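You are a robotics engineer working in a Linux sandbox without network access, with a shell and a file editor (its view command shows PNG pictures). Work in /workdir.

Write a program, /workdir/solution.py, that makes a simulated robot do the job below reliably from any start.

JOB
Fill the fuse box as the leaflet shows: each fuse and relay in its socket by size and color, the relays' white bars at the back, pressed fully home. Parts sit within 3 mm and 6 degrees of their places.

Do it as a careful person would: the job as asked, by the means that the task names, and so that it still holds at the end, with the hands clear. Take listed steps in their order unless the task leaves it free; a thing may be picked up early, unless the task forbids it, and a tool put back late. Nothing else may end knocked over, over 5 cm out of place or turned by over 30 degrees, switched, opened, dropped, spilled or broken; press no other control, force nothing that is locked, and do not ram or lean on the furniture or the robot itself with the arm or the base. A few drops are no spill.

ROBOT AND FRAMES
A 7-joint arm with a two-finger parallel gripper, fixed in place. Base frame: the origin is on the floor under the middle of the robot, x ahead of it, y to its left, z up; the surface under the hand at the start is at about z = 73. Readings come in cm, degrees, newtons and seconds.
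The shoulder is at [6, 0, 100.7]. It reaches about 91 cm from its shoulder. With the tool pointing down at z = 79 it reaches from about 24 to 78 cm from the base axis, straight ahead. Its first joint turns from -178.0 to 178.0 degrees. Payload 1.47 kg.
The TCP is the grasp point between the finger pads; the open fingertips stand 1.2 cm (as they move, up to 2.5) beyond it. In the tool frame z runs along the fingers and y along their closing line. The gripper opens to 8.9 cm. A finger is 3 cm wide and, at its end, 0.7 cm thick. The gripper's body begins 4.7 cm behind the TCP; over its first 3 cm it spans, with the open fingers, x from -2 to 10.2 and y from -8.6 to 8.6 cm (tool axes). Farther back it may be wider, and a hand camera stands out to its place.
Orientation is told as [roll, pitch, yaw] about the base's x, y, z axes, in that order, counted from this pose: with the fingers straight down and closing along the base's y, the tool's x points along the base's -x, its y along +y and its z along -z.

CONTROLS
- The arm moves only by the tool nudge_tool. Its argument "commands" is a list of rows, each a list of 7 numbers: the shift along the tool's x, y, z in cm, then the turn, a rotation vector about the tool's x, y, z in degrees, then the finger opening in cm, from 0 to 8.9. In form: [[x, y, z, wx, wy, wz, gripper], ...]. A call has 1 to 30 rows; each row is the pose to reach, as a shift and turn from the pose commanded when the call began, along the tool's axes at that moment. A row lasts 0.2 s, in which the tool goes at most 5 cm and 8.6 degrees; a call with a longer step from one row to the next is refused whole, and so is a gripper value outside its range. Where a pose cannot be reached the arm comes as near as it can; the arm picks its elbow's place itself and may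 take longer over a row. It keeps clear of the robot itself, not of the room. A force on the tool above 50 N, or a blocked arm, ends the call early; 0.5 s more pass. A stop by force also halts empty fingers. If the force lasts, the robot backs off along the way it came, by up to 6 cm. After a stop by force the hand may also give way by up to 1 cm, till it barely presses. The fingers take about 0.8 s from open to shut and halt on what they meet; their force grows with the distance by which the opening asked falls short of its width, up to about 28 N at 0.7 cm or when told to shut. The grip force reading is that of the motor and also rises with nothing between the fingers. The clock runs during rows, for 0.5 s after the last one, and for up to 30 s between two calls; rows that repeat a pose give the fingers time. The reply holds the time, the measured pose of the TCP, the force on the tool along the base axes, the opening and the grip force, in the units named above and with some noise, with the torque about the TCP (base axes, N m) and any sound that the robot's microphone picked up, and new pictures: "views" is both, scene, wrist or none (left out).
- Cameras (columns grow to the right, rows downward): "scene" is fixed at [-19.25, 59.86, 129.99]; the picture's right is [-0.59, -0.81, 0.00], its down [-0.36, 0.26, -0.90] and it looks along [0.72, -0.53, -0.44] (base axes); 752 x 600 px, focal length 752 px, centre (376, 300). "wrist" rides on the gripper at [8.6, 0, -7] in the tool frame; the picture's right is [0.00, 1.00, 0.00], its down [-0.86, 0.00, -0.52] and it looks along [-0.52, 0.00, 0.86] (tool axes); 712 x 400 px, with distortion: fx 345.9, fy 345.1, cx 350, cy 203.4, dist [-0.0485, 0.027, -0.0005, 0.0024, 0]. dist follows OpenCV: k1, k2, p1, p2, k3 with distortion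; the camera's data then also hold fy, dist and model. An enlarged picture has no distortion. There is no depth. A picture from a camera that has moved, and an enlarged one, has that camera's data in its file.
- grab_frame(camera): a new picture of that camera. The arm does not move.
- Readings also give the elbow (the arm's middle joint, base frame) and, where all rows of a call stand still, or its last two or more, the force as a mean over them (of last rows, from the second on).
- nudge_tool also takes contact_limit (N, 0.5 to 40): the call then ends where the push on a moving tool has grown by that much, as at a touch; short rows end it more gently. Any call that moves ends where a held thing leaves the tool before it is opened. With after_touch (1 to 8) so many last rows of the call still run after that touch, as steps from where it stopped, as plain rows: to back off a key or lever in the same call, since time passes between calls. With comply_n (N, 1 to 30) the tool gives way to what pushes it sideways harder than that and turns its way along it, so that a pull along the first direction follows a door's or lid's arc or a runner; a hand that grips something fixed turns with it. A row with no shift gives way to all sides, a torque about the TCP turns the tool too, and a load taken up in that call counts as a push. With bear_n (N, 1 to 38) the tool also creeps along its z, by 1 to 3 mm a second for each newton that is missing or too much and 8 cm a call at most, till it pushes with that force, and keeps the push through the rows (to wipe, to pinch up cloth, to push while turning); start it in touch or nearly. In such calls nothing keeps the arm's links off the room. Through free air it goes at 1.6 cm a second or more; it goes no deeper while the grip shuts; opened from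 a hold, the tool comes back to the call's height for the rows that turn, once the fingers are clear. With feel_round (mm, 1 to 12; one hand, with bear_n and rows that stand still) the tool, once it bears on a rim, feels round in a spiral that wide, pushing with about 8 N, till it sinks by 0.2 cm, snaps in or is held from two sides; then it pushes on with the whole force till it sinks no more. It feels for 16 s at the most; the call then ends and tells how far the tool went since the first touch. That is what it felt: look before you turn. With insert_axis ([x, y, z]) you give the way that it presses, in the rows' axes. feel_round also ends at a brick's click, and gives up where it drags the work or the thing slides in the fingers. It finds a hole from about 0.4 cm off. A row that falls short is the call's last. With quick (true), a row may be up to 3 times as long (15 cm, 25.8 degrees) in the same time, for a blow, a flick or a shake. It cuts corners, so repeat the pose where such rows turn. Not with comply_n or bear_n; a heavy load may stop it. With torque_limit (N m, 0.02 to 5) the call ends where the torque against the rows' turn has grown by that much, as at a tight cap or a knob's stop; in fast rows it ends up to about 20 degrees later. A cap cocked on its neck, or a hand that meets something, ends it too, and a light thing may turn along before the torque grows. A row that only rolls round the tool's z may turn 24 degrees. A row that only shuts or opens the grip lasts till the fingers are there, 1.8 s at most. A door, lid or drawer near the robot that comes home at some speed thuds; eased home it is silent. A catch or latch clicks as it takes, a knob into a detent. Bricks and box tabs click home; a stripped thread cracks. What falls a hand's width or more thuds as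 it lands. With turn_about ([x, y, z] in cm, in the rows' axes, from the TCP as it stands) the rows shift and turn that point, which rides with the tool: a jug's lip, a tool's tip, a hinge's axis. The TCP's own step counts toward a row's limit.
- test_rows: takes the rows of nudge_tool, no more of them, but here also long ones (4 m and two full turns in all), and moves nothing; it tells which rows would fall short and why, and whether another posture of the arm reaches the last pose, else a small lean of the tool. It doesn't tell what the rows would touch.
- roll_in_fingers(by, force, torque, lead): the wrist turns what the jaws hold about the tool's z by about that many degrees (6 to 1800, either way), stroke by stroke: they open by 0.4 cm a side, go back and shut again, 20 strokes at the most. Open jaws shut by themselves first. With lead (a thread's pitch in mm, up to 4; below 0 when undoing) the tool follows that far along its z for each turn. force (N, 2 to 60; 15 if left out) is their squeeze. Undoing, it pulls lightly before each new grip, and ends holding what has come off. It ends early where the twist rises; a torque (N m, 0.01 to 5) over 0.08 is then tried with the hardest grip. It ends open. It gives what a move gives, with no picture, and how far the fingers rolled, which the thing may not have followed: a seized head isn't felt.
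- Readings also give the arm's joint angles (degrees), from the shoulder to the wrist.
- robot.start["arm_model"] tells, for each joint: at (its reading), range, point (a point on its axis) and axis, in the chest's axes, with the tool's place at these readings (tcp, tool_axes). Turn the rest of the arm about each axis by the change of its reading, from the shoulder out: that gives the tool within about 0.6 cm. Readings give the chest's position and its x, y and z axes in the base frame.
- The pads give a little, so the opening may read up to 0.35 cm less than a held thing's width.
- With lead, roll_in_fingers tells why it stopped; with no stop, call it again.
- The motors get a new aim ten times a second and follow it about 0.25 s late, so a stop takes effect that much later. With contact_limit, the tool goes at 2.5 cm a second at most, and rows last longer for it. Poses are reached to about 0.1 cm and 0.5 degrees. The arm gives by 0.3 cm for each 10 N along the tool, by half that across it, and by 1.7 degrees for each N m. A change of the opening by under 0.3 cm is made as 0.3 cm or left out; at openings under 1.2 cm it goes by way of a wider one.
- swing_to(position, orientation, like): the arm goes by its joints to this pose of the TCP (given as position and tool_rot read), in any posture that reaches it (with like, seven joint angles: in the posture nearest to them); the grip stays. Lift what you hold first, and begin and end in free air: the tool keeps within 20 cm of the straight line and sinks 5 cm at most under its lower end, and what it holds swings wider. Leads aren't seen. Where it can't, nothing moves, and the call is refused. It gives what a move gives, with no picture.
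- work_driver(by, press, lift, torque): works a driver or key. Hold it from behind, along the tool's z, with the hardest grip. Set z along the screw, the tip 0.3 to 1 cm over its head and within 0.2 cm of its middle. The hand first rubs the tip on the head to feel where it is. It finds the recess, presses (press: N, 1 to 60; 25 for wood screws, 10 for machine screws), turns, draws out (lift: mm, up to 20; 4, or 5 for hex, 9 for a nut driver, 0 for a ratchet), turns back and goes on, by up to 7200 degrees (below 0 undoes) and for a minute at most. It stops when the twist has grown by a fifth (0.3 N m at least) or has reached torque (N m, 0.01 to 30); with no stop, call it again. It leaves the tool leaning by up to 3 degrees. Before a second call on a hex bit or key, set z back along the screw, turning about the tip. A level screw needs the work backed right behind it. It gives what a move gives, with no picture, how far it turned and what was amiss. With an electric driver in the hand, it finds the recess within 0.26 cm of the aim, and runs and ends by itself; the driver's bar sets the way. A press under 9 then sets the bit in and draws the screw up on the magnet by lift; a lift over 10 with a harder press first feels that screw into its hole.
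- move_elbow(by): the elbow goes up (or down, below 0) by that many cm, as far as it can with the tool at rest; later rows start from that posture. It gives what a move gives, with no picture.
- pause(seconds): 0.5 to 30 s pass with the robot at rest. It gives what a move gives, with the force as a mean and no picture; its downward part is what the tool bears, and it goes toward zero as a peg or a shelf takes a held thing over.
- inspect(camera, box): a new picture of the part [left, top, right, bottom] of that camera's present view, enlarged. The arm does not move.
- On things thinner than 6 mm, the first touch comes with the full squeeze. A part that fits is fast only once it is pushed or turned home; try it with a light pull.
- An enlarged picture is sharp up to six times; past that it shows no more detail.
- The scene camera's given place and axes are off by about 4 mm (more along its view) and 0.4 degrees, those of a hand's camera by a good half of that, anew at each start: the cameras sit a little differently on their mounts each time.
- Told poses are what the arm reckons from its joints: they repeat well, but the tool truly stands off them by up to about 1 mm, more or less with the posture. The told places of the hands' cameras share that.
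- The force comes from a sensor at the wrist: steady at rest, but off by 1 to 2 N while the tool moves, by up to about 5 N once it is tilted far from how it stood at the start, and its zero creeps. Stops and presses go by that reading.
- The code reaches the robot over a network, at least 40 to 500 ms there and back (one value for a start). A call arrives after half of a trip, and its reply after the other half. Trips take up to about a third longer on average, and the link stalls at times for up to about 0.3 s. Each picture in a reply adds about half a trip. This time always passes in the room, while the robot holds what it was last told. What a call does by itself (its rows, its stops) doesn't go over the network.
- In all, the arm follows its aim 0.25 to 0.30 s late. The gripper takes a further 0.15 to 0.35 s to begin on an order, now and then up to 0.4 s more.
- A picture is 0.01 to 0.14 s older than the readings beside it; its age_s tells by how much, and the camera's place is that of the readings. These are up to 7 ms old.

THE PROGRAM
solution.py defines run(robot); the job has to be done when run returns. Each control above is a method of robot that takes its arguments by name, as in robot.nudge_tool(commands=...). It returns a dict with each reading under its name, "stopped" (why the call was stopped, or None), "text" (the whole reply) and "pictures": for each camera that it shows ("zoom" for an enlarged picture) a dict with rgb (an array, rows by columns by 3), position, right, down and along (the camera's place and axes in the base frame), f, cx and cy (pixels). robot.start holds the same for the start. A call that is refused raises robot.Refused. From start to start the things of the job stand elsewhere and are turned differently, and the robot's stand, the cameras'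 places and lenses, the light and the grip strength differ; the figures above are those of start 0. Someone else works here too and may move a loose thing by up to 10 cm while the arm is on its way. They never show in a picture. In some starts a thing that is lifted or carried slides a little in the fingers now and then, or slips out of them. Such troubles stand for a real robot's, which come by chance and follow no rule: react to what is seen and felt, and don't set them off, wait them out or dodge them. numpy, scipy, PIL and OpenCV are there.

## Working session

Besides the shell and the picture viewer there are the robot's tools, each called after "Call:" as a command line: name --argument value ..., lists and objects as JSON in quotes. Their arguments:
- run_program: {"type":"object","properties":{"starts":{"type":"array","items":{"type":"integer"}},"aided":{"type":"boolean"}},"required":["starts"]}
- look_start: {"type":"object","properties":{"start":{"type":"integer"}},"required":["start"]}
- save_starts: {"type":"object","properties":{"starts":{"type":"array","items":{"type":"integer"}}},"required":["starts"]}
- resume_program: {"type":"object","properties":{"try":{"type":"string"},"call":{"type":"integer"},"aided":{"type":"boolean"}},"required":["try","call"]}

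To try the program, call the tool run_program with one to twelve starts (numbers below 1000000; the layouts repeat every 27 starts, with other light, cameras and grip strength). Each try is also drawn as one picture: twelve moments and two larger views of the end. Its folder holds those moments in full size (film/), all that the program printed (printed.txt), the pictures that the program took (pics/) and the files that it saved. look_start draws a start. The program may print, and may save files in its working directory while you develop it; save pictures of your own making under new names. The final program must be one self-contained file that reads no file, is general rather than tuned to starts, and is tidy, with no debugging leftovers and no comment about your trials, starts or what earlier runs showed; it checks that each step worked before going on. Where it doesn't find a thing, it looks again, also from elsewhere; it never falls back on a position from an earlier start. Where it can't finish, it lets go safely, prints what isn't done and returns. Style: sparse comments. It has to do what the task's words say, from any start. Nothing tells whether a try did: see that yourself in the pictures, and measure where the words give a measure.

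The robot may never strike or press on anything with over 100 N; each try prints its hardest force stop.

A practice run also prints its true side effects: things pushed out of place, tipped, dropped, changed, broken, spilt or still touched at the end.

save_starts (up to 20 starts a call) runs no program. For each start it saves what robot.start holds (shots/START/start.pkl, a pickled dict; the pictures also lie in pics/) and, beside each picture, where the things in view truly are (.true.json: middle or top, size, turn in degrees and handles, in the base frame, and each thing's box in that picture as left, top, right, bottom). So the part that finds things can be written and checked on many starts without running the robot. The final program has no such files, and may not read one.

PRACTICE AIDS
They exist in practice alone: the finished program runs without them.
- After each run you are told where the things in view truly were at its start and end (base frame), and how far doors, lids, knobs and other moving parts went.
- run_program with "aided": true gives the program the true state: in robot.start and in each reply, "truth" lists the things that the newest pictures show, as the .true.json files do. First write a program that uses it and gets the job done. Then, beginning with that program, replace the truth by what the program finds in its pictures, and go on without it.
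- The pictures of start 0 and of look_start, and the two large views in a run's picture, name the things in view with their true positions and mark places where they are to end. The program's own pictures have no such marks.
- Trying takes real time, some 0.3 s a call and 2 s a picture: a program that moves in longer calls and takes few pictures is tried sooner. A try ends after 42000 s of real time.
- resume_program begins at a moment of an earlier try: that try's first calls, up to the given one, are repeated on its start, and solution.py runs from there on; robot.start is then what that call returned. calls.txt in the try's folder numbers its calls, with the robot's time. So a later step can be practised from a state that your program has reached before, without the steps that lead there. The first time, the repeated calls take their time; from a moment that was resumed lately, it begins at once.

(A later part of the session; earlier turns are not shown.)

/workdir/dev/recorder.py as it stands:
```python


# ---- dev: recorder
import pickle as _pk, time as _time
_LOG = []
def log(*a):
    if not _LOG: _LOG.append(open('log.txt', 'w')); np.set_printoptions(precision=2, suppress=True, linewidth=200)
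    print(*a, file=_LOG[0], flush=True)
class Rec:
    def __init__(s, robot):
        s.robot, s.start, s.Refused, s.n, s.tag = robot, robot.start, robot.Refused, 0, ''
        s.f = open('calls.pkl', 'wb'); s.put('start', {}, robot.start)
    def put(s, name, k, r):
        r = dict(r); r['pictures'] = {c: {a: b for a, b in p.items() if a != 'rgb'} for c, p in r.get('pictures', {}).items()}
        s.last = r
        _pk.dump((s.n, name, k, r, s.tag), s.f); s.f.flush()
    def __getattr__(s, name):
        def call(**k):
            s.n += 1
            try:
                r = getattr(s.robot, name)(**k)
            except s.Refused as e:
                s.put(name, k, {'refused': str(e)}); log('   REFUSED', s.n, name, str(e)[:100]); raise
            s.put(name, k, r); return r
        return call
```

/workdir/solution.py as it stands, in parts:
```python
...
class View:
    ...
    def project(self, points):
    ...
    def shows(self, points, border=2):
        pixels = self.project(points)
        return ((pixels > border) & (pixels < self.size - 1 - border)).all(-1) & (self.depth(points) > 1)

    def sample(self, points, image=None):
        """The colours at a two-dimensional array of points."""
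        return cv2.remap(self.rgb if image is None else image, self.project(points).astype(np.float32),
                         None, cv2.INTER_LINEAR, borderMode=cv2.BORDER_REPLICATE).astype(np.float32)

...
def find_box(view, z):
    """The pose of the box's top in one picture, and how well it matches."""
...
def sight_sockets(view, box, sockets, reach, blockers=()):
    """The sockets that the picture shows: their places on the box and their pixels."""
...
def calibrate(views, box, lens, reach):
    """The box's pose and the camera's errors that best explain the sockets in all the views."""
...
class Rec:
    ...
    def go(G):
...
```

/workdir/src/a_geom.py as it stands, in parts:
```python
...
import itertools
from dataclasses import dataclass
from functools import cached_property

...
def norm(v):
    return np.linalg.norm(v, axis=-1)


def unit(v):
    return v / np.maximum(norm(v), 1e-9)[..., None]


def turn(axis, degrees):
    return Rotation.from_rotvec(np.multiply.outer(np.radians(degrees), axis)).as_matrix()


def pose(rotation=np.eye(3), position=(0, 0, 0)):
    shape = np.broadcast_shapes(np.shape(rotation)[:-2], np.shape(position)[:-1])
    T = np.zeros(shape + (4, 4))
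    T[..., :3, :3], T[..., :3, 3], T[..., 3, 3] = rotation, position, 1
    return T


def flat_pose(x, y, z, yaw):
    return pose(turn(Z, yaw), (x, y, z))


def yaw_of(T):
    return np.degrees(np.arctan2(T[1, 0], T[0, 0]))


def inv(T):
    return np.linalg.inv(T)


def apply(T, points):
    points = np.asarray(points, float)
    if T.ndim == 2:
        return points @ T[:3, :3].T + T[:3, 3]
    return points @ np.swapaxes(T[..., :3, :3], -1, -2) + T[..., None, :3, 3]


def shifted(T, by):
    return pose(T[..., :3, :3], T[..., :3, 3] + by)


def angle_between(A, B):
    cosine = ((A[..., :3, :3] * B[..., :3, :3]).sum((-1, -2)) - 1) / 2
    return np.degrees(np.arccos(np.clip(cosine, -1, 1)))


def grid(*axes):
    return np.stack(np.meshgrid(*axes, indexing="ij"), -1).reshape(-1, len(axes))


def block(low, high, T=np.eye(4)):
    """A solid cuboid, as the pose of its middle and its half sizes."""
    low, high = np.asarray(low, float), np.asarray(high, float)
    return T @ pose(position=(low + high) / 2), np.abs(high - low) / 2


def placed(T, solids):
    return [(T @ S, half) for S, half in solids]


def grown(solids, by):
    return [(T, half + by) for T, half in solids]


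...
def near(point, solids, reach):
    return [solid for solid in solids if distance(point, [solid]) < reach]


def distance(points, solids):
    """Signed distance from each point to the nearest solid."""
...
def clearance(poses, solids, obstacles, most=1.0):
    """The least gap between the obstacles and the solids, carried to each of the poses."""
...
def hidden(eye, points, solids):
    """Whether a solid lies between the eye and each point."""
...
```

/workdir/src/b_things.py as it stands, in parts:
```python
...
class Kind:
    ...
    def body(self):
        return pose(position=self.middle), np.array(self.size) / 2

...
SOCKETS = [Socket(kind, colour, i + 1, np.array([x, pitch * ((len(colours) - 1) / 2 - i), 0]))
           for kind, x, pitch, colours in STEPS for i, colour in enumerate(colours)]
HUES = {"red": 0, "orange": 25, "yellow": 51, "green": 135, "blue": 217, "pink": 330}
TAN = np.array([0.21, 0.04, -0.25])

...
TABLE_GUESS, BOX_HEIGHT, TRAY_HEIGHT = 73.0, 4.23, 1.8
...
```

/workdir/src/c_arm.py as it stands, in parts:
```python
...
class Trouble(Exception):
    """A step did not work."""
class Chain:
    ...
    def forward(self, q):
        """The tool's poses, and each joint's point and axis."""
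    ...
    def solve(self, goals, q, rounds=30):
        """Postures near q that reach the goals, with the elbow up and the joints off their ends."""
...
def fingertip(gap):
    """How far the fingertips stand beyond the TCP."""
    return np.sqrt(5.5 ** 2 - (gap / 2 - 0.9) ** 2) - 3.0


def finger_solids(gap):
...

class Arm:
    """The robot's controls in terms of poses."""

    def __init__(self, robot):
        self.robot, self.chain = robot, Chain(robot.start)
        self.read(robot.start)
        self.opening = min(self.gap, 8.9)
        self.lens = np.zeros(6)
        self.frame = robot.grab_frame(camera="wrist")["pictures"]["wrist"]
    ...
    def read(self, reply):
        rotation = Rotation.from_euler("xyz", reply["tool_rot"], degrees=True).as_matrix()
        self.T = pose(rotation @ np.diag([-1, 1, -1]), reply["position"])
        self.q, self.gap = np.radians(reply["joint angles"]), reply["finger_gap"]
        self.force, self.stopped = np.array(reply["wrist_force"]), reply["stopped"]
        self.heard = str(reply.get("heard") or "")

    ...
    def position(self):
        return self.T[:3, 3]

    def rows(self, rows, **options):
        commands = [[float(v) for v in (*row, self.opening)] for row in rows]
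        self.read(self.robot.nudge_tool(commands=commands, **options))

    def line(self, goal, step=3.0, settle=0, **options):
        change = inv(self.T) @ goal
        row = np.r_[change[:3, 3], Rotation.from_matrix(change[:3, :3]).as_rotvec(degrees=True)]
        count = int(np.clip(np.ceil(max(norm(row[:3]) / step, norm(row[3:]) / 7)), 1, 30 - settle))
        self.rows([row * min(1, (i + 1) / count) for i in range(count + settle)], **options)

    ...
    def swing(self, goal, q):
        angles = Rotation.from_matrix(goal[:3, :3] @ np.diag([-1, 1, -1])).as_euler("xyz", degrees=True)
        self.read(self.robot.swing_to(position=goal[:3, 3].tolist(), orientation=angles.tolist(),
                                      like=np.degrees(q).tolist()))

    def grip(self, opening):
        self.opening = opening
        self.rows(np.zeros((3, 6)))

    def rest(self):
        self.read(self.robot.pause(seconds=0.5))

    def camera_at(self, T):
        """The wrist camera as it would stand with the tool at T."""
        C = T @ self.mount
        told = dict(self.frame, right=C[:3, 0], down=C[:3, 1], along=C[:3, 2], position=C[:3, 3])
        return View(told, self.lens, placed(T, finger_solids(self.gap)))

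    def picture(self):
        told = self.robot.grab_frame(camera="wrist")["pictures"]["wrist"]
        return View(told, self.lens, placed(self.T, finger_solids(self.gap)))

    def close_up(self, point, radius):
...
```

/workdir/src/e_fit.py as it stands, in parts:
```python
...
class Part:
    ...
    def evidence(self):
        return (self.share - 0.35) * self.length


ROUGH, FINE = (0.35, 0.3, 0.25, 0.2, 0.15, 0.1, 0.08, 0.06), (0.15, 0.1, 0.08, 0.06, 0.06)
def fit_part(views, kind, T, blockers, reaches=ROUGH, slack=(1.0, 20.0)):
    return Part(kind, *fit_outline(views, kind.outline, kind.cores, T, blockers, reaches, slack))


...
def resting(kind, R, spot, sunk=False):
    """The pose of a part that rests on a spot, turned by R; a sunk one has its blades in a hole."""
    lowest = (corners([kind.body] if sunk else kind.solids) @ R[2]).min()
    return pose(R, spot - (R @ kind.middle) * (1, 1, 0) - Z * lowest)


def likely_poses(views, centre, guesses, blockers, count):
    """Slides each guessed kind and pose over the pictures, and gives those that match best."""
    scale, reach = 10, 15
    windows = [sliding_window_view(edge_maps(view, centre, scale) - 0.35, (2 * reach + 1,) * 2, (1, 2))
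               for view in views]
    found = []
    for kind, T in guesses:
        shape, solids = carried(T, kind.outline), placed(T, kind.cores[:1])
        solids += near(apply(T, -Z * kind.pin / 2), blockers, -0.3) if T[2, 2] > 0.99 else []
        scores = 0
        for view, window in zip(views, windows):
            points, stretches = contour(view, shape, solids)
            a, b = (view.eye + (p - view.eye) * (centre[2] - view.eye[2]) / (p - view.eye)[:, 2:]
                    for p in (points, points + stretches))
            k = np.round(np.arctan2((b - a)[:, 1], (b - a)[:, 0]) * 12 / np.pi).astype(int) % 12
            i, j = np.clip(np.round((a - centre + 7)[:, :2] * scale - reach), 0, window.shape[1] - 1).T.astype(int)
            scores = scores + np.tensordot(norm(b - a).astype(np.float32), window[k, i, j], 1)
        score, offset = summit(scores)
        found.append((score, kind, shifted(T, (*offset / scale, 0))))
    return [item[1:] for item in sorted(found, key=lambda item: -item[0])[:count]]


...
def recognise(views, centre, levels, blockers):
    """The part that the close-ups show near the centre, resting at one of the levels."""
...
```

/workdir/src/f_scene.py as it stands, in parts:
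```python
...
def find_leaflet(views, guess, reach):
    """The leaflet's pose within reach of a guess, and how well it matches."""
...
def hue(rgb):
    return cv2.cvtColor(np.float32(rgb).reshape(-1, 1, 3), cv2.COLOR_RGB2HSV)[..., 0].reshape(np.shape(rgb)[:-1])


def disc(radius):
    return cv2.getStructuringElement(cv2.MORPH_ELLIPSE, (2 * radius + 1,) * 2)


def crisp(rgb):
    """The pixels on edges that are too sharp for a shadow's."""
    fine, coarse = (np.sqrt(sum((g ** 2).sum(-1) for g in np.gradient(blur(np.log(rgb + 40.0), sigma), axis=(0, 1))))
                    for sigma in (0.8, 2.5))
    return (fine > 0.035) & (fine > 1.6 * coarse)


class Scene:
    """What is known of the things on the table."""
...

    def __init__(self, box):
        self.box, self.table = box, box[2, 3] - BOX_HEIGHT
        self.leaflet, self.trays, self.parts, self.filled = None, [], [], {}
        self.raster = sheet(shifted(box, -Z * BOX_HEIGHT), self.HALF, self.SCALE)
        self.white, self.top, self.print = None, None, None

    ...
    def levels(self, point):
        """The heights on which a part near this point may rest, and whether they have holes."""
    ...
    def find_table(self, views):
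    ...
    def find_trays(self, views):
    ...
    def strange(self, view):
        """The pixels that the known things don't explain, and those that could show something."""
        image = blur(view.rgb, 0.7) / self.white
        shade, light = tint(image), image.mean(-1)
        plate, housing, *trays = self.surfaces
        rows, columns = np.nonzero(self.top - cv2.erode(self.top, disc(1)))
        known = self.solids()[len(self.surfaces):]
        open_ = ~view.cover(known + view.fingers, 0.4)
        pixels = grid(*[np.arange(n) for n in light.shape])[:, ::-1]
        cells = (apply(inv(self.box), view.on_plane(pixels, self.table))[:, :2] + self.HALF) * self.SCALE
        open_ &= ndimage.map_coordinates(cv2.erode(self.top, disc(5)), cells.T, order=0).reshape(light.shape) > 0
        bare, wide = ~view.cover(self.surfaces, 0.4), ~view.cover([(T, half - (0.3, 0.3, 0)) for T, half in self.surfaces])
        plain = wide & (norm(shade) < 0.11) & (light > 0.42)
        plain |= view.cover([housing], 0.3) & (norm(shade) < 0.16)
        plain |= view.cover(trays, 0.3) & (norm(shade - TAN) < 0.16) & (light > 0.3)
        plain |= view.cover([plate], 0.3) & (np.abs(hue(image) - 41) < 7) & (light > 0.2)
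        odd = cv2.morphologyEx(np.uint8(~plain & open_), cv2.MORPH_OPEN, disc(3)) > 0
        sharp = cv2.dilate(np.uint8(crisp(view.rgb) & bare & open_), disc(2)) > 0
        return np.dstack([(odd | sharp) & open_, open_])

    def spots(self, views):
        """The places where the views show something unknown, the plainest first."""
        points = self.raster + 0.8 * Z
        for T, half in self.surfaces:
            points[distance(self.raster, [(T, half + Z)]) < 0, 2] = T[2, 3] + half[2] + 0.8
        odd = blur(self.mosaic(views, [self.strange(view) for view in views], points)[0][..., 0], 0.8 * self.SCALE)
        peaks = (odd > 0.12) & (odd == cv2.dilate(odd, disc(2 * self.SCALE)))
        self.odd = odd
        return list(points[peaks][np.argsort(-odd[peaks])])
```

```bash
cd /workdir
python - <<'E'
s=open('src/f_scene.py').read()
s=s.replace("(np.abs(hue(image) - 41) < 7) & (light > 0.2)","(np.abs(hue(image) - 47) < 9) & (np.ptp(image, axis=-1) < 0.78) & (light > 0.2)")
s=s.replace("sharp = cv2.dilate(np.uint8(crisp(view.rgb) & bare & open_), disc(2)) > 0","sharp = ndimage.binary_fill_holes(cv2.dilate(np.uint8(crisp(view.rgb) & bare & open_), disc(2)))")
s=s.replace("        rows, columns = np.nonzero(self.top - cv2.erode(self.top, disc(1)))\n","").replace("self.odd = odd\n","self.odd = odd  #DEV\n")
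open('src/f_scene.py','w').write(s)
s=open('src/b_things.py').read()
s=s.replace("[0.21, 0.04, -0.25]","[0.16, 0.05, -0.21]")
open('src/b_things.py','w').write(s)
s=open('src/c_arm.py').read()
a=s.index("PALM = ");b=s.index("class Arm")
s=s[:a]+'''CAMERA = pose(turn(Y, -31), (8.6, 0, -7))
PALM = grown([block((-2.2, -5.2, -8), (2.2, 5.2, -4.7)), block((-5.8, -1.6, -12), (-3.6, 1.6, -8)),
              block((-1.2, -1.3, -2.5), (1.2, 1.3, 0.1), CAMERA), block((-7.5, -0.5, -2), (0, 0.5, -1), CAMERA),
              block((-3.2, -5.2, -15), (3.2, 5.2, -8)), block((-3.6, -3.6, -28), (3.6, 3.6, -15))], 0.4)


'''+s[b:]
open('src/c_arm.py','w').write(s)
E
cat > src/g_plan.py <<'E'
# ---------------------------------------------------------------- choosing a grasp

@dataclass
class Plan:
    """A way to take a part and bring it to a goal."""
    cost: float
    part: Part
    goal: np.ndarray
    grasp: np.ndarray  # the tool's pose in the part's frame
    width: float
    opening: float


@lru_cache(maxsize=None)
def grasps(kind, axis):
    """The grasps that close along one of a part's axes: their width, poses and weakness."""
    closing, half = np.eye(3)[axis], kind.body[1] - 0.1
    width, middle = kind.size[axis] + kind.pin * closing[2], kind.middle - kind.pin / 2 * closing * Z
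    face = grid(*[[0] if c else np.linspace(-0.95, 0.95, 20) for c in closing]) * half
    offsets = grid(np.arange(-2.1, 2.2, 0.3), [0], np.arange(-0.9, 2.0, 0.07))
    base, poses, weakness = np.c_[np.roll(closing, -1), closing, np.roll(closing, 1)], [], []
    for angle, flip in itertools.product(range(0, 360, 5), (0, 180)):
        R = turn(closing, angle) @ base @ turn(Z, flip)
        x, _, z = (face @ R).T
        pad = (np.abs(x - offsets[:, :1]) < 1.5) & (z < offsets[:, 2:])
        share, area = pad.mean(1), pad.mean(1) * 4 * half.prod() / half[axis]
        aside = norm((pad @ face)[:, :2]) / np.maximum(pad.sum(1), 1)
        firm = share > 0.6 if axis == 2 else area > 0.35
        poses.append(pose(R, middle + (offsets[firm] - Z * fingertip(width)) @ R.T))
        weakness.append((2 / np.sqrt(area + 1e-6) + aside + 0.1 * np.abs(offsets[:, 0]) + 2 * closing[2])[firm])
    return width, np.concatenate(poses), np.concatenate(weakness)


def hand_solids(width, opening):
    return finger_solids(opening) + finger_solids(width)[:2] + PALM


def lean(T):
    """The tool's angle from pointing straight down."""
    return np.degrees(np.arccos(np.clip(-T[..., 2, 2], -1, 1)))


def way_up(T):
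    """The steepest direction in which the fingers slide along what is between them."""
    return unit(Z - T[..., :3, 1] * T[..., 2:3, 1])


def crowding(poses, solids, obstacles, steepest):
    """A cost for the hand's nearness to things, infinite where it would touch them."""
    costs, upright = np.full(len(poses), np.inf), lean(poses) < steepest
    if upright.any():
        gaps = clearance(poses[upright], solids, near(poses[0, :3, 3], obstacles, 30), 0.6)
        costs[upright] = np.where(gaps > 0.12, 0.15 / np.maximum(gaps, 0.12), np.inf)
    return costs


def plan_transfer(chain, part, goals, obstacles):
    """The best grasp that suits both the part as it lies and one of the goals, or None."""
    plans = []
    for axis in np.flatnonzero(np.abs(part.T[2, :3]) < 0.7):
        width, G, weakness = grasps(part.kind, axis)
        openings = width + np.array([1.2, 0.6])
        taking = np.array([crowding(part.T @ G, hand_solids(width, o), obstacles, 72) for o in openings])
        taking += [[0], [0.5]] + weakness + lean(part.T @ G) / 60
        usable = np.isfinite(taking.min(0))
        G, openings, taking = G[usable], openings[taking.argmin(0)[usable]], taking.min(0)[usable]
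        for goal in goals:
            if abs(goal[2, axis]) < 0.1:
                costs = taking + crowding(goal @ G, hand_solids(width, width + 0.6), obstacles, 62) + lean(goal @ G) / 25
                order = np.argsort(costs)[:np.isfinite(costs).sum()]
                firsts = np.unique(G[order, :3, :3].reshape(-1, 9), axis=0, return_index=True)[1]
                plans += [Plan(costs[i], part, goal, G[i], width, openings[i]) for i in order[firsts]]
    if not plans:
        return None
    tools = np.array([(part.T @ plan.grasp, plan.goal @ plan.grasp) for plan in plans])
    strain = chain.postures(tools.reshape(-1, 4, 4))[1].min(1).reshape(-1, 2).sum(1)
    for rise in (1, 2, 4):
        raised = shifted(tools[:, 0], rise * way_up(tools[:, 0]))
        for opening in {plan.opening for plan in plans}:
            these = np.flatnonzero([plan.opening == opening for plan in plans])
            strain[these[clearance(raised[these], hand_solids(opening, opening), obstacles) < 0.1]] = np.inf
    for plan, extra in zip(plans, strain):
        plan.cost += extra
    best = min(plans, key=lambda plan: plan.cost)
    return best if np.isfinite(best.cost) else None


E
sed -i 's/from functools import cached_property/from functools import cached_property, lru_cache/' src/a_geom.py
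cat > src/h_hand.py <<'E'
# ---------------------------------------------------------------- moving about

class Hand(Arm):
    """The arm among the things of a scene, with what it holds."""

    def __init__(self, robot):
        super().__init__(robot)
        self.scene = None
        self.held = None  # a Part, told in the tool's frame

    def solids(self):
        return hand_solids(self.gap, self.gap) + (self.held.solids if self.held else [])

    def obstacles(self):
        return self.scene.obstacles() if self.scene else [block((-50, -200, 0), (200, 200, TABLE_GUESS + 12))]

    def room(self, q, most=2.5):
        """The least gap between the arm and the things, in each posture."""
        links = distance(self.chain.links(q), self.obstacles()).min(1) - 4.5
        return np.minimum(links, clearance(self.chain.forward(q)[0], self.solids(), self.obstacles(), most))

    def can_swing(self, a, b):
        q = np.linspace(a, b, 6 + int(np.abs(b - a).max() * 20))
        path, gaps = self.chain.forward(q)[0][:, :3, 3], self.room(q)
        stray = norm(path[:, None] - np.linspace(path[0], path[-1], 20)).min(1).max()
        return (stray < 17 and path[:, 2].min() > path[[0, -1], 2].min() - 4
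                and gaps.min() > min(2.0, gaps[0] - 0.2, gaps[-1] - 0.2))

    def choices(self, goals):
        """The best posture for each goal, and its cost from here."""
        q, costs = self.chain.postures(goals)
        costs = costs + 0.3 * np.abs(q - self.q).max(-1)
        return q[np.arange(len(q)), costs.argmin(1)], costs.min(1)

    def routes(self, goal, q):
        """Chains of postures that lead clear of everything to the goal, the most direct first."""
        ends, postures = np.array([self.T, goal]), np.array([self.q, q])
        if self.can_swing(*postures):
            yield [q]
        for rise, back in ((4, 0), (9, 0), (9, 0.12), (16, 0), (16, 0.2), (24, 0.1), (24, 0.3)):
            away = shifted(ends, Z * rise - back * ends[:, :3, 3] * (1, 1, 0))
            a, b = self.chain.solve(away, postures)[0]
            for route in ([a, q], [b, q], [a, b, q], [*np.linspace(a, b, 5), q]):
                if all(self.can_swing(*leg) for leg in zip([self.q] + route, route)):
                    yield route

    def travel(self, goal, q=None):
        if q is None:
            (q,), (cost,) = self.choices(goal[None])
            if not np.isfinite(cost):
                raise Trouble("a place is out of reach")
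        for _ in range(3):
            for route in self.routes(goal, q):
                began = self.q
                try:
                    for via in route:
                        self.swing(goal if via is q else self.chain.forward(via[None])[0][0], via)
                        if np.abs(self.q - via).max() > .25: log('   posture differs', np.degrees(via).round(), np.degrees(self.q).round())  #DEV
                        self.check_hold()
                        if self.stopped:
                            raise Trouble(f"the arm was stopped: {self.stopped}")
                    return self.rest()
                except self.robot.Refused:
                    if self.q is not began:
                        break
        raise Trouble("no clear way leads there")

    def above(self, T, opening):
        """The pose over T at which the hand and its load are well clear of everything."""
        solids = hand_solids(opening, opening) + (self.held.solids if self.held else [])
        poses = shifted(T, np.arange(3.5, 12)[:, None] * way_up(T))
        return poses[clearance(poses, solids, self.obstacles(), 2.0).argmax()]

    def rise(self):
        if clearance(self.T[None], self.solids(), self.obstacles(), 2.0)[0] < 1.9:
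            self.line(self.above(self.T, self.gap), step=1.5)

    def check_hold(self):
        if self.held and self.gap < 0.5:
            self.held = None
            raise Trouble("the part slipped out of the fingers")

    def viewpoints(self, point, directions, reach, rolls=range(0, 360, 45)):
        """For each direction from the point, the best pose and posture to see it from, and a cost."""
        cameras = []
        for direction, roll in itertools.product(directions, rolls):
            right = unit(np.cross(X, direction))
            R = np.c_[right, np.cross(right, direction), -direction] @ turn(Z, roll) @ turn(X, -8)
            cameras.append(pose(R, point + reach * direction))
        tools = np.array(cameras) @ inv(self.mount)
        q, costs = self.choices(tools)
        costs[self.room(q) < 2.4] = np.inf
        best = costs.reshape(len(directions), -1).argmin(1) + len(rolls) * np.arange(len(directions))
        return tools[best], q[best], costs[best]

    def look_at(self, point, direction, reach, rolls=range(0, 360, 45)):
        """Brings the camera as nearly as it can to that side of the point."""
        directions = np.r_[[unit(direction)], SIDES]
        tools, q, costs = self.viewpoints(point, directions, reach, rolls)
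        best = (costs + 8 * norm(directions - directions[0])).argmin()
        if not np.isfinite(costs[best]):
            raise Trouble("a place can't be looked at")
        self.travel(tools[best], q[best])

    def go_round(self, point, count=3, reach=22):
        """Brings the camera to several sides of the point, and yields at each."""
        tools, q, costs = self.viewpoints(point, SIDES, reach)
        eyes, blockers = point + reach * SIDES, self.scene.furniture
        costs += 2 * np.mean([hidden(eyes, np.tile(point + offset, (len(eyes), 1)), blockers)
                              for offset in (X, -X, Y, -Y)], 0) / 0.25
        sets = np.array(list(itertools.combinations(range(len(SIDES)), count)))
        spread = norm(SIDES[sets] - np.roll(SIDES[sets], 1, 1)).min(1)
        chosen = [i for i in sets[(np.minimum(costs, 50)[sets].mean(1) - 5 * spread).argmin()] if costs[i] < 50]
        while chosen:
            i = min(chosen, key=lambda i: np.abs(q[i] - self.q).max())
            chosen.remove(i)
            self.travel(tools[i], q[i])
            yield

    def settle(self, goal, point, within):
        """Corrects the tool until a point of its frame is where the goal would put it."""
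        for _ in range(5):
            miss = apply(goal, point) - apply(self.T, point)
            log('     settle', miss, angle_between(goal, self.T).round(2))  #DEV
            if norm(miss * (1, 1, 0.5)) < within and angle_between(goal, self.T) < 0.8:
                return
            if angle_between(goal, self.T) < 0.8:
                self.shift(0.8 * miss, settle=1)
            else:
                self.line(goal, settle=1)


SIDES = np.array([Z] + [turn(Z, yaw) @ turn(Y, tilt) @ Z for tilt in (18, 35) for yaw in range(0, 360, 30)])


E
cat > src/i_job.py <<'E'
# ---------------------------------------------------------------- the job

HALF_IN = 0.45  # how far a part stands out of its socket before it is pressed


class Job:
    def __init__(self, robot):
        self.hand, self.scene = Hand(robot), None
        self.setbacks = (Trouble, robot.Refused)
        self.surveys = 0

    # ---- looking

    def locate_box(self):
        hand = self.hand
        hand.grip(0)
        for x, y in itertools.product((58, 44), (0, 25, -25)):
            hand.look_at(np.array([x, y, TABLE_GUESS]), Z - 0.3 * X, 45, (0, 180))
            score, box = find_box(hand.picture(), TABLE_GUESS + BOX_HEIGHT)
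            if score > 0.35:
                break
        else:
            raise Trouble("the fuse box was not found")
        hand.scene = self.scene = Scene(box)
        self.locate_leaflet()
        views = []
        for side in ((0, 0, 1), (0, 1, 1), (-0.7, 0, 1), (0, -1, 1), (0.4, 0, 1)):
            hand.look_at(box[:3, 3], box[:3, :3] @ side, 20)
            views.append(hand.picture())
        for reach in (0.8, 0.3):
            box, hand.lens = calibrate(views, box, hand.lens, reach)
        log('box', box[:3, 3], yaw_of(box), hand.lens)  #DEV
        hand.scene = self.scene = Scene(box, self.scene.leaflet)

    def locate_leaflet(self):
        hand, scene = self.hand, self.scene
        guess, views = scene.box @ pose(position=(22, 0, -BOX_HEIGHT)), []
        for y in (-8, 8, 25, -25):
            hand.look_at(apply(guess, (0, y, 5)), np.array([-1, y / 40, 1.1]), 50, (0, 180))
            views.append(hand.picture())
            if len(views) > 1:
                score, scene.leaflet = find_leaflet(views, guess, (14, 35, 35))
                log('leaflet', score, scene.leaflet[:3, 3], yaw_of(scene.leaflet))  #DEV
                if score > 1.0:
                    return
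        raise Trouble("the leaflet was not found")

    def survey(self):
        """Looks over the whole table, from other places each time, and finds every loose part."""
        hand, scene, views = self.hand, self.scene, []
        hand.grip(0)
        if self.surveys:
            self.locate_leaflet()
        aside = 4 * turn(Z, 137 * self.surveys) @ X * (self.surveys > 0)
        self.surveys += 1
        for x, tilt, way in ((14, -0.35, 1), (-3, -0.1, -1), (-22, 0, 1)):
            for y in (-40, -15, 15, 40)[::way]:
                with suppress(Trouble):
                    hand.look_at(apply(scene.box, (x, y, -BOX_HEIGHT)) + aside, Z + tilt * X, 32, (0, 180))
                    views.append(hand.picture())
        if len(views) < 4:
            raise Trouble("the table could not be looked over")
        scene.leaflet = find_leaflet(views, scene.leaflet, (1.5, 1.5, 3))[1]
        scene.find_table(views)
        scene.find_trays(views)
        scene.parts, tried = [], []
        while len(scene.parts) + len(scene.filled) < len(SOCKETS) and len(tried) < 45:
            spots = [spot for spot in scene.spots(views) if all(norm(spot - other) > 1 for other in tried)]
            spots = spots[:len(SOCKETS) - len(scene.parts) - len(scene.filled)]
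            if not spots:
                break
            tried += spots
            while spots:
                spots.sort(key=lambda spot: norm(spot - hand.position))
                group = [spot for spot in spots if norm(spot - spots[0]) < 13]
                spots = [spot for spot in spots if norm(spot - group[0]) >= 13]
                self.examine(group)

    def examine(self, spots):
        """Takes close-ups of the spots from several sides and notes the parts that they show."""
        hand, scene, views, found = self.hand, self.scene, [[] for _ in spots], []
        for _ in hand.go_round(np.mean(spots, 0), reach=22 if len(spots) == 1 else 27):
            camera = hand.camera_at(hand.T)
            for spot, own in zip(spots, views):
                if camera.shows(spot, 30) and not hidden(camera.eye, spot[None], grown(camera.fingers, 0.6))[0]:
                    own.append(hand.close_up(spot, 4.0))
        for spot, own in zip(spots, views):
            part = scene.identify(own, spot) if len(own) >= min(len(spots), 2) else None
            if part and (len(spots) == 1 or part.share > 0.65 and top_seen(own, part)):
                scene.parts.append(part)
                found.append(part)
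            elif len(spots) > 1:
                found += self.examine([spot])
        return found

    def held_pose(self):
        """Measures how the part sits in the fingers."""
        hand = self.hand
        part, T = hand.held, hand.T @ hand.held.T
        views = [hand.close_up(apply(T, Z * 0.7), 3.2)]
        fit = fit_part(views, part.kind, T, [], FINE, (0.1, 2))
        log('   held', (inv(T) @ fit.T)[:3, 3], Rotation.from_matrix((inv(T) @ fit.T)[:3, :3]).as_rotvec(degrees=True), round(fit.share, 2), round(fit.length, 1))  #DEV
        keep('held', views, fit, T)  #DEV
        if fit.share > 0.4:
            part.T = inv(hand.T) @ fit.T

    def box_error(self):
        """How far the box seems to stand from its known place, in the arm's present posture."""
        hand, scene = self.hand, self.scene
        view = hand.picture()
        parts = [solid for part in scene.filled.values() for solid in part.solids[:1]]
        parts += placed(hand.T, hand.held.solids)
        places, pixels = sight_sockets(view, scene.box, [s for s in SOCKETS if s not in scene.filled], 0.3, parts)
        points = apply(scene.box, places)

        def misfit(shift):
            return np.r_[((view.project(points + shift) - pixels) * view.depth(points)[:, None] / view.f).ravel(), 0.15 * shift]

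        shift = least_squares(misfit, np.zeros(3), loss="soft_l1", f_scale=0.02).x
        log('   box error', shift, len(places), np.abs(misfit(shift)).mean().round(3))  #DEV
        return shift

    # ---- handling

    def plan(self, part, goals, but=None):
        return plan_transfer(self.hand.chain, part, goals, self.scene.obstacles(but or part))

    def entries(self, socket):
        seat = self.scene.seat(socket)
        return [seat @ flat_pose(0, 0, HALF_IN, yaw) for yaw in ((0,) if socket.kind.keyed else (0, 180))]

    def pick(self, plan):
        hand, scene, part = self.hand, self.scene, plan.part
        goal = part.T @ plan.grasp
        log(' pick', self.hand.robot.n, part.colour, part.kind.name, part.middle, 'cost %.1f width %.1f open %.1f lean %.0f -> %.0f' % (plan.cost, plan.width, plan.opening, lean(goal), lean(plan.goal @ plan.grasp)))  #DEV
        hover = hand.above(goal, plan.opening)
        hand.travel(hover)
        hand.grip(plan.opening)
        views = [hand.close_up(part.middle, 3.5)]
        fit = fit_part(views, part.kind, part.T, scene.blockers(part.middle, part), (0.2, *FINE), (0.1, 2))
        log('   hover', fit.middle - part.middle, angle_between(fit.T, part.T).round(1), round(fit.share, 2), round(fit.length, 1))  #DEV
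        keep('hover', views, fit, part.T)  #DEV
        if fit.share < 0.4 or norm(fit.middle - part.middle) > 0.3:
            raise Trouble("the part is no longer where it was")
        goal = shifted(goal, (fit.middle - part.middle) * (1, 1, 0))
        hand.line(goal, step=0.5, settle=1, contact_limit=6)
        if norm(hand.position - goal[:3, 3]) > 0.35:
            raise Trouble("the hand met something on its way down")
        hand.settle(goal, Z * 2.4, 0.08)
        hand.grip(0)
        scene.parts.remove(part)
        log('   gap', hand.gap, hand.force)  #DEV
        if not -0.35 < hand.gap - plan.width < 0.2:
            hand.grip(plan.opening)
            raise Trouble("the fingers did not close on the part")
        hand.held = replace(part, T=inv(hand.T) @ shifted(part.T, fit.middle - part.middle))
        hand.held.T = squared(hand.held)
        hand.line(hover, step=1.0)
        hand.check_hold()

    def let_go(self):
        hand = self.hand
        hand.grip(hand.gap + 0.6)
        part, hand.held = replace(hand.held, T=hand.T @ hand.held.T), None
        return part

    def put_down(self, goal):
        hand, scene = self.hand, self.scene
        hand.travel(hand.above(goal @ inv(hand.held.T), hand.gap))
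        self.held_pose()
        hand.line(shifted(goal, Z) @ inv(hand.held.T), step=1.0, contact_limit=8)
        hand.line(shifted(goal, -0.05 * Z) @ inv(hand.held.T), step=0.25, contact_limit=4)
        hand.check_hold()
        part = self.let_go()
        scene.parts.append(part)
        hand.rise()
        hand.grip(0)
        return part

    def lay_ready(self, part, socket):
        """Moves a part to a free place, turned so that it can be taken to its socket."""
        scene, fallback = self.scene, None
        for goals in scene.free_poses(part):
            plan = self.plan(part, goals)
            fallback = fallback or plan
            if plan and self.plan(replace(part, T=plan.goal), self.entries(socket), part):
                break
        else:
            plan = fallback
        if not plan:
            raise Trouble("the fingers find no room round the part")
        self.pick(plan)
        part = self.put_down(plan.goal)
        scene.parts.remove(part)
        if not self.examine([part.middle]):
            raise Trouble("the part is not where it was put")

    def insert(self, socket, entry):
        """Puts the held part's blades into the socket and lets go."""
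        hand, scene, tips = self.hand, self.scene, -Z * socket.kind.pin

        def tool_at(height):
            return shifted(entry, Z * (height + socket.kind.pin - HALF_IN)) @ inv(hand.held.T)

        def depth():
            return scene.box[2, 3] - apply(hand.T @ hand.held.T, tips)[2]

        def tell(what):  #DEV
            E = inv(scene.seat(socket)) @ hand.T @ hand.held.T  #DEV
            log('   ' + what, hand.robot.n, apply(E, tips), Rotation.from_matrix(entry[:3, :3].T @ (hand.T @ hand.held.T)[:3, :3]).as_rotvec(degrees=True), hand.force, hand.stopped, hand.heard)  #DEV

        hand.travel(hand.above(tool_at(0), hand.gap))
        self.held_pose()
        entry = shifted(entry, self.box_error())
        for _ in range(3):
            hand.line(tool_at(0.3), step=0.5, settle=1, contact_limit=8)
            hand.check_hold()
            self.held_pose()
            hand.settle(tool_at(0.2), apply(hand.held.T, tips), 0.03)
            tell('over')  #DEV
            hand.shift(-Z * (0.2 + socket.kind.pin - HALF_IN), step=0.12, contact_limit=5)
            tell('down')  #DEV
            if depth() < 0.35:
                hand.rows(np.zeros((3, 6)), bear_n=10, feel_round=3, insert_axis=(-hand.T[2, :3]).tolist())
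                tell('felt')  #DEV
            hand.check_hold()
            if depth() > 0.35:
                scene.filled[socket] = replace(self.let_go(), T=entry)
                return hand.rise()
        raise Trouble("the blades did not find the socket")

    def press(self, socket):
        """Presses a part home with the shut fingertips."""
        hand, scene, part = self.hand, self.scene, self.scene.filled[socket]
        hand.grip(0)
        top = Z * (socket.kind.size[2] + fingertip(0))
        tools = np.array([scene.seat(socket) @ pose(turn(Z, yaw) @ turn(Y, 180), top) for yaw in (0, 90, 180, 270)])
        q, costs = hand.choices(tools)
        tool = tools[(costs + crowding(tools, hand.solids(), scene.obstacles(part), 90) + (0, 1, 0, 1)).argmin()]
        hand.travel(shifted(tool, 3 * Z))
        hand.line(shifted(tool, Z), settle=1)
        hand.settle(shifted(tool, Z), Z * 2.4, 0.08)
        for force in (30, 38, 38):
            hand.line(shifted(tool, -0.3 * Z), step=0.25, contact_limit=5)
            log('   touch', hand.position - tool[:3, 3], hand.force)  #DEV
            hand.rows(np.zeros((10, 6)), bear_n=force, comply_n=3)
            proud = hand.position[2] - tool[2, 3]
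            log('   press', hand.robot.n, hand.position - tool[:3, 3], hand.force, hand.heard, hand.stopped)  #DEV
            hand.shift(2 * Z, step=1.0)
            if proud < 0.2:
                break
        part.T[2, 3] = scene.box[2, 3]
        hand.rise()
        if abs(proud) > 0.2:
            del scene.filled[socket]
            raise Trouble("the part did not go home")

    # ---- the steps

    def fill(self, socket):
        for _ in range(4):
            parts = [p for p in self.scene.parts if (p.kind, p.colour) == (socket.kind, socket.colour)]
            if not parts:
                raise Trouble("no such part was found")
            plans = [plan for part in parts if (plan := self.plan(part, self.entries(socket)))]
            if plans:
                plan = min(plans, key=lambda plan: plan.cost)
                self.pick(plan)
                self.insert(socket, plan.goal)
                return self.press(socket)
            self.lay_ready(parts[-1], socket)
        raise Trouble("the part could not be turned the right way")

    def free_hand(self):
        hand = self.hand
        hand.rise()
        if hand.held:
            self.let_go()

    def work(self):
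        self.locate_box()
        fresh = False
        for socket in SOCKETS:
            log('SOCKET', socket.kind.name, socket.number, socket.colour, 'call', self.hand.robot.n, 'time', clock())  #DEV
            for _ in range(2):
                try:
                    if not fresh:
                        self.survey()
                    fresh = True
                    self.fill(socket)
                    break
                except self.setbacks as trouble:
                    print(f"{socket.colour} {socket.kind.name}: {trouble}")
                    log('TROUBLE', self.hand.robot.n, trouble)  #DEV
                    fresh = False
                    self.free_hand()


def run(robot):
    robot = Rec(robot)  #DEV
    job = Job(robot)
    job.work()
E
python - <<'E'
s=open('/workdir/src/a_geom.py').read()
s=s.replace("from dataclasses import dataclass\n","from contextlib import suppress\nfrom dataclasses import dataclass, replace\n")
open('/workdir/src/a_geom.py','w').write(s)
s=open('/workdir/src/e_fit.py').read()
s=s.replace("        return (self.share - 0.35) * self.length\n","        upside_down = self.T[2, 2] < -0.8\n        return (self.share - 0.35 - 0.15 * upside_down) * self.length\n")
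s=s.replace("scale, reach = 10, 15","scale, reach = 10, 18")
s=s.rstrip()+'''


def top_seen(views, part):
    """Whether the views tell which way round the part lies."""
    return not part.kind.keyed or any(unit(view.eye - part.middle) @ part.T[:3, 2] > 0.25 for view in views)


def colour_of(views, part, white, blockers):
    half, shades = part.kind.body[1], []
    for view, axis, side in itertools.product(views, np.eye(3), (-1, 1)):
        local = grid(*[[side] if a else np.linspace(-0.75, 0.75, 5) for a in axis])
        points = apply(part.T, part.kind.middle + half * local[(np.abs(local) == 0.75).any(1)])
        points = points[view.shows(points) & ~hidden(view.eye, points, blockers + view.fingers)]
        if len(points) > 5 and unit(view.eye - part.middle) @ part.T[:3, :3] @ axis * side > 0.25:
            shades.append(np.median(view.sample(points[None])[0], 0) / white)
    if not shades:
        return None
    shades, colours = np.array(shades), {s.colour for s in SOCKETS if s.kind is part.kind}
    vivid = shades[np.ptp(shades, axis=1).argmax()]
    log('      shade', hue(vivid).round(), np.ptp(vivid).round(2), np.sort(shades.mean(1)))  #DEV
    if np.ptp(vivid) < 0.3 or not colours & set(HUES):
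        colour = "black" if shades.mean(1).min() < 0.42 else "grey"
        return colour if colour in colours else None
    off, colour = min((abs((hue(vivid) - HUES[c] + 180) % 360 - 180), c) for c in colours & set(HUES))
    return colour if off < 25 else None


def squared(held):
    """A part's pose in the tool's frame, once the pads have centred it and turned it flat."""
    R, kind = held.T[:3, :3], held.kind
    axis = np.abs(R[1]).argmax()
    twist = Rotation.from_rotvec(np.cross(R[:, axis] * np.sign(R[1, axis]), Y)).as_matrix()
    middle = kind.middle - Z * kind.pin / 2 * (axis == 2)
    return pose(twist @ R, apply(held.T, middle) * (1, 0, 1) - twist @ R @ middle)


'''
open('/workdir/src/e_fit.py','w').write(s)
s=open('/workdir/src/f_scene.py').read()
s=s.replace("def __init__(self, box):","def __init__(self, box, leaflet=None):").replace("self.filled = None, [], [], {}","self.filled = leaflet, [], [], {}")
s=s.rstrip()+'''

    def identify(self, views, spot):
        """The part that close-ups show at a spot, if it is a new one."""
        blockers = self.blockers(spot)
        part = recognise(views, spot, self.levels(spot), blockers)
        part.colour = colour_of(views, part, self.white, blockers)
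        log('  seen', spot, len(views), part.colour, part.kind.name, part.middle, part.T[2, :3], round(part.share, 2), round(part.length))  #DEV
        keep('seen', views, part, spot)  #DEV
        if part.share > 0.5 and part.colour and distance(part.middle, self.obstacles()) > 0.1:
            return part
        return None

    def free_poses(self, part):
        """Sets of poses in which a part can be put down in the open, the handiest first."""
        spots = self.raster[::6, ::6][cv2.erode(self.top, disc(24))[::6, ::6] > 0]
        merit = np.minimum(distance(spots, self.solids(part)), 11) - 0.25 * np.abs(norm(spots[:, :2]) - 45)
        merit -= 0.03 * norm(spots - self.box[:3, 3])
        lying = [turn(X, 90), turn(X, -90)]
        for _ in range(2):
            spot = spots[merit.argmax()]
            merit[norm(spots - spot) < 12] = -99
            outward = np.degrees(np.arctan2(spot[1], spot[0]))
            for turns in ([[np.eye(3)]] * part.kind.keyed + [lying, [R @ turn(Z, 90) for R in lying + [turn(X, 90) @ turn(Z, 180), turn(X, -90) @ turn(Z, 180)]]]):
                yield [resting(part.kind, turn(Z, outward + yaw) @ R, spot) for R in turns for yaw in range(0, 360, 180 if len(turns) > 1 else 90)]


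'''
open('/workdir/src/f_scene.py','w').write(s)
s=open('/workdir/dev/recorder.py').read()
s+='''_T0 = _time.time(); _KEEP = []
def clock(): return round(_time.time() - _T0), round(_time.process_time())
def keep(what, views, part, extra=None):
    if not _KEEP: _KEEP.append(open('keep.pkl', 'wb'))
    _pk.dump((what, [(v.told.get('n'), v.T, v.fingers) for v in views], part.kind.name, part.T, part.share, part.length, part.colour, extra), _KEEP[0]); _KEEP[0].flush()
'''
s=s.replace("            s.put(name, k, r); return r","            for p in r.get('pictures', {}).values(): p['n'] = s.n\n            s.put(name, k, r); return r")
open('/workdir/dev/recorder.py','w').write(s)
E
dev/build.sh dev/recorder.py; python -c "import solution"; python -m pyflakes solution.py 2>&1 | head
```

```text
python3.13: No module named pyflakes
```

Call:
run_program --starts '[0,2]' --aided true

```text
start 0: the program crashed; ended at 110 s after 90 calls; force stops 0; side effects: none; picture: runs/012_start0/film.png
truly, at the start (base frame, cm): black large relay middle [48.9, -42.5, 74.4], turned 113.0 degrees; grey large relay middle [58.5, -34.3, 75.5], turned 90.0 degrees; grey large relay middle [58.5, 28.5, 75.5], turned 180.0 degrees; black large relay middle [64.1, 22.7, 75.5], turned 180.0 degrees; blue small relay middle [71.8, -21.5, 73.8], turned -83.0 degrees; black small relay middle [41.8, 31.8, 73.8], turned -17.0 degrees; blue small relay middle [79.3, -37.1, 73.8], turned 56.0 degrees; black small relay middle [64.1, 28.5, 75.5], turned 90.0 degrees; pink cartridge fuse middle [78.6, -25.1, 73.6], turned 94.0 degrees; green cartridge fuse middle [68.4, 40.5, 73.6], turned 155.0 degrees; red cartridge fuse middle [55.1, 45.6, 73.6], turned 69.0 degrees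; pink cartridge fuse middle [63.6, 42.2, 73.6], turned 50.0 degrees; yellow cartridge fuse middle [39.0, 4.9, 73.6], turned 91.0 degrees; green cartridge fuse middle [62.6, 15.7, 73.6], turned -74.0 degrees; orange maxi fuse middle [48.3, -30.7, 73.4], turned 165.0 degrees; yellow maxi fuse middle [58.5, -22.7, 75.3], turned -90.0 degrees
truly, at the end (base frame, cm): black large relay middle [48.9, -42.5, 74.4], turned 113.0 degrees; grey large relay middle [58.5, -34.3, 75.5], turned 90.0 degrees; grey large relay middle [58.5, 28.5, 75.5], turned 180.0 degrees; black large relay middle [64.1, 22.7, 75.5], turned 180.0 degrees; blue small relay middle [71.8, -21.5, 73.8], turned -83.0 degrees; black small relay middle [41.8, 31.8, 73.8], turned -17.0 degrees; blue small relay middle [79.3, -37.1, 73.8], turned 56.0 degrees; black small relay middle [64.1, 28.5, 75.5], turned 90.0 degrees; pink cartridge fuse middle [78.6, -25.1, 73.6], turned 94.0 degrees; green cartridge fuse middle [68.4, 40.5, 73.6], turned 155.0 degrees; red cartridge fuse middle [55.1, 45.6, 73.6], turned 69.0 degrees; pink cartridge fuse middle [63.6, 42.2, 73.6], turned 50.0 degrees; yellow cartridge fuse middle [39.0, 4.9, 73.6], turned 91.0 degrees; green cartridge fuse middle [62.6, 15.7, 73.6], turned -74.0 degrees; orange maxi fuse middle [48.3, -30.7, 73.4], turned 165.0 degrees; yellow maxi fuse middle [58.5, -22.7, 75.3], turned -90.0 degrees
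Traceback (most recent call last):
  File "solution.py", line 1488, in run
    job.work()
    ~~~~~~~~^^
  File "solution.py", line 1474, in work
    self.survey()
    ~~~~~~~~~~~^^
  File "solution.py", line 1263, in survey
    self.examine(group)
    ~~~~~~~~~~~~^^^^^^^
  File "solution.py", line 1274, in examine
    part = scene.identify(own, spot) if len(own) >= min(len(spots), 2) else None
           ~~~~~~~~~~~~~~^^^^^^^^^^^
  File "solution.py", line 943, in identify
    part = recognise(views, spot, self.levels(spot), blockers)
  File "solution.py", line 743, in recognise
    guesses += [(kind, resting(kind, turn(Z, yaw), spot, sunk=True))] * holed
               ~~~~~~~~~~~~~~~~~~~~~~~~~~~~~~~~~~~~~~~~~~~~~~~~~~~~~~~^~~~~~~
TypeError: can't multiply sequence by non-int of type 'numpy.bool'

start 2: the program crashed; ended at 126 s after 109 calls; force stops 0; side effects: none; picture: runs/012_start2/film.png
truly, at the start (base frame, cm): black large relay middle [45.3, -40.8, 75.5], turned -179.0 degrees; grey large relay middle [50.8, -37.7, 75.5], turned 91.0 degrees; grey large relay middle [58.5, 28.5, 75.5], turned -180.0 degrees; black large relay middle [64.1, 22.7, 75.5], turned -180.0 degrees; blue small relay middle [79.1, -18.0, 73.8], turned 4.0 degrees; black small relay middle [41.3, 20.5, 73.8], turned 27.0 degrees; blue small relay middle [75.4, -25.2, 73.8], turned -149.0 degrees; black small relay middle [75.1, 33.3, 73.8], turned 162.0 degrees; pink cartridge fuse middle [63.6, -33.1, 73.6], turned 133.0 degrees; green cartridge fuse middle [55.3, 44.8, 73.6], turned -163.0 degrees; red cartridge fuse middle [44.1, 38.0, 73.6], turned 151.0 degrees; pink cartridge fuse middle [58.5, 34.3, 75.3], turned 90.0 degrees; yellow cartridge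 fuse middle [52.7, 14.1, 74.1], turned 12.0 degrees; green cartridge fuse middle [58.5, 22.7, 75.3], turned -90.0 degrees; orange maxi fuse middle [45.1, -35.0, 75.3], turned -89.0 degrees; yellow maxi fuse middle [59.9, -15.5, 73.7], turned -112.0 degrees
truly, at the end (base frame, cm): black large relay middle [45.3, -40.8, 75.5], turned -179.0 degrees; grey large relay middle [50.8, -37.7, 75.5], turned 91.0 degrees; grey large relay middle [58.5, 28.5, 75.5], turned -180.0 degrees; black large relay middle [64.1, 22.7, 75.5], turned -180.0 degrees; blue small relay middle [79.1, -18.0, 73.8], turned 4.0 degrees; black small relay middle [41.3, 20.5, 73.8], turned 27.0 degrees; blue small relay middle [75.4, -25.2, 73.8], turned -149.0 degrees; black small relay middle [75.1, 33.3, 73.8], turned 162.0 degrees; pink cartridge fuse middle [63.6, -33.1, 73.6], turned 133.0 degrees; green cartridge fuse middle [55.3, 44.8, 73.6], turned -163.0 degrees; red cartridge fuse middle [44.1, 38.0, 73.6], turned 151.0 degrees; pink cartridge fuse middle [58.5, 34.3, 75.3], turned 90.0 degrees; yellow cartridge fuse middle [52.7, 14.1, 74.1], turned 12.0 degrees; green cartridge fuse middle [58.5, 22.7, 75.3], turned -90.0 degrees; orange maxi fuse middle [45.1, -35.0, 75.3], turned -89.0 degrees; yellow maxi fuse middle [59.9, -15.5, 73.7], turned -112.0 degrees
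Traceback (most recent call last):
  File "solution.py", line 1488, in run
    job.work()
    ~~~~~~~~^^
  File "solution.py", line 1474, in work
    self.survey()
    ~~~~~~~~~~~^^
  File "solution.py", line 1263, in survey
    self.examine(group)
    ~~~~~~~~~~~~^^^^^^^
  File "solution.py", line 1274, in examine
    part = scene.identify(own, spot) if len(own) >= min(len(spots), 2) else None
           ~~~~~~~~~~~~~~^^^^^^^^^^^
  File "solution.py", line 943, in identify
    part = recognise(views, spot, self.levels(spot), blockers)
  File "solution.py", line 743, in recognise
    guesses += [(kind, resting(kind, turn(Z, yaw), spot, sunk=True))] * holed
               ~~~~~~~~~~~~~~~~~~~~~~~~~~~~~~~~~~~~~~~~~~~~~~~~~~~~~~~^~~~~~~
TypeError: can't multiply sequence by non-int of type 'numpy.bool'
```

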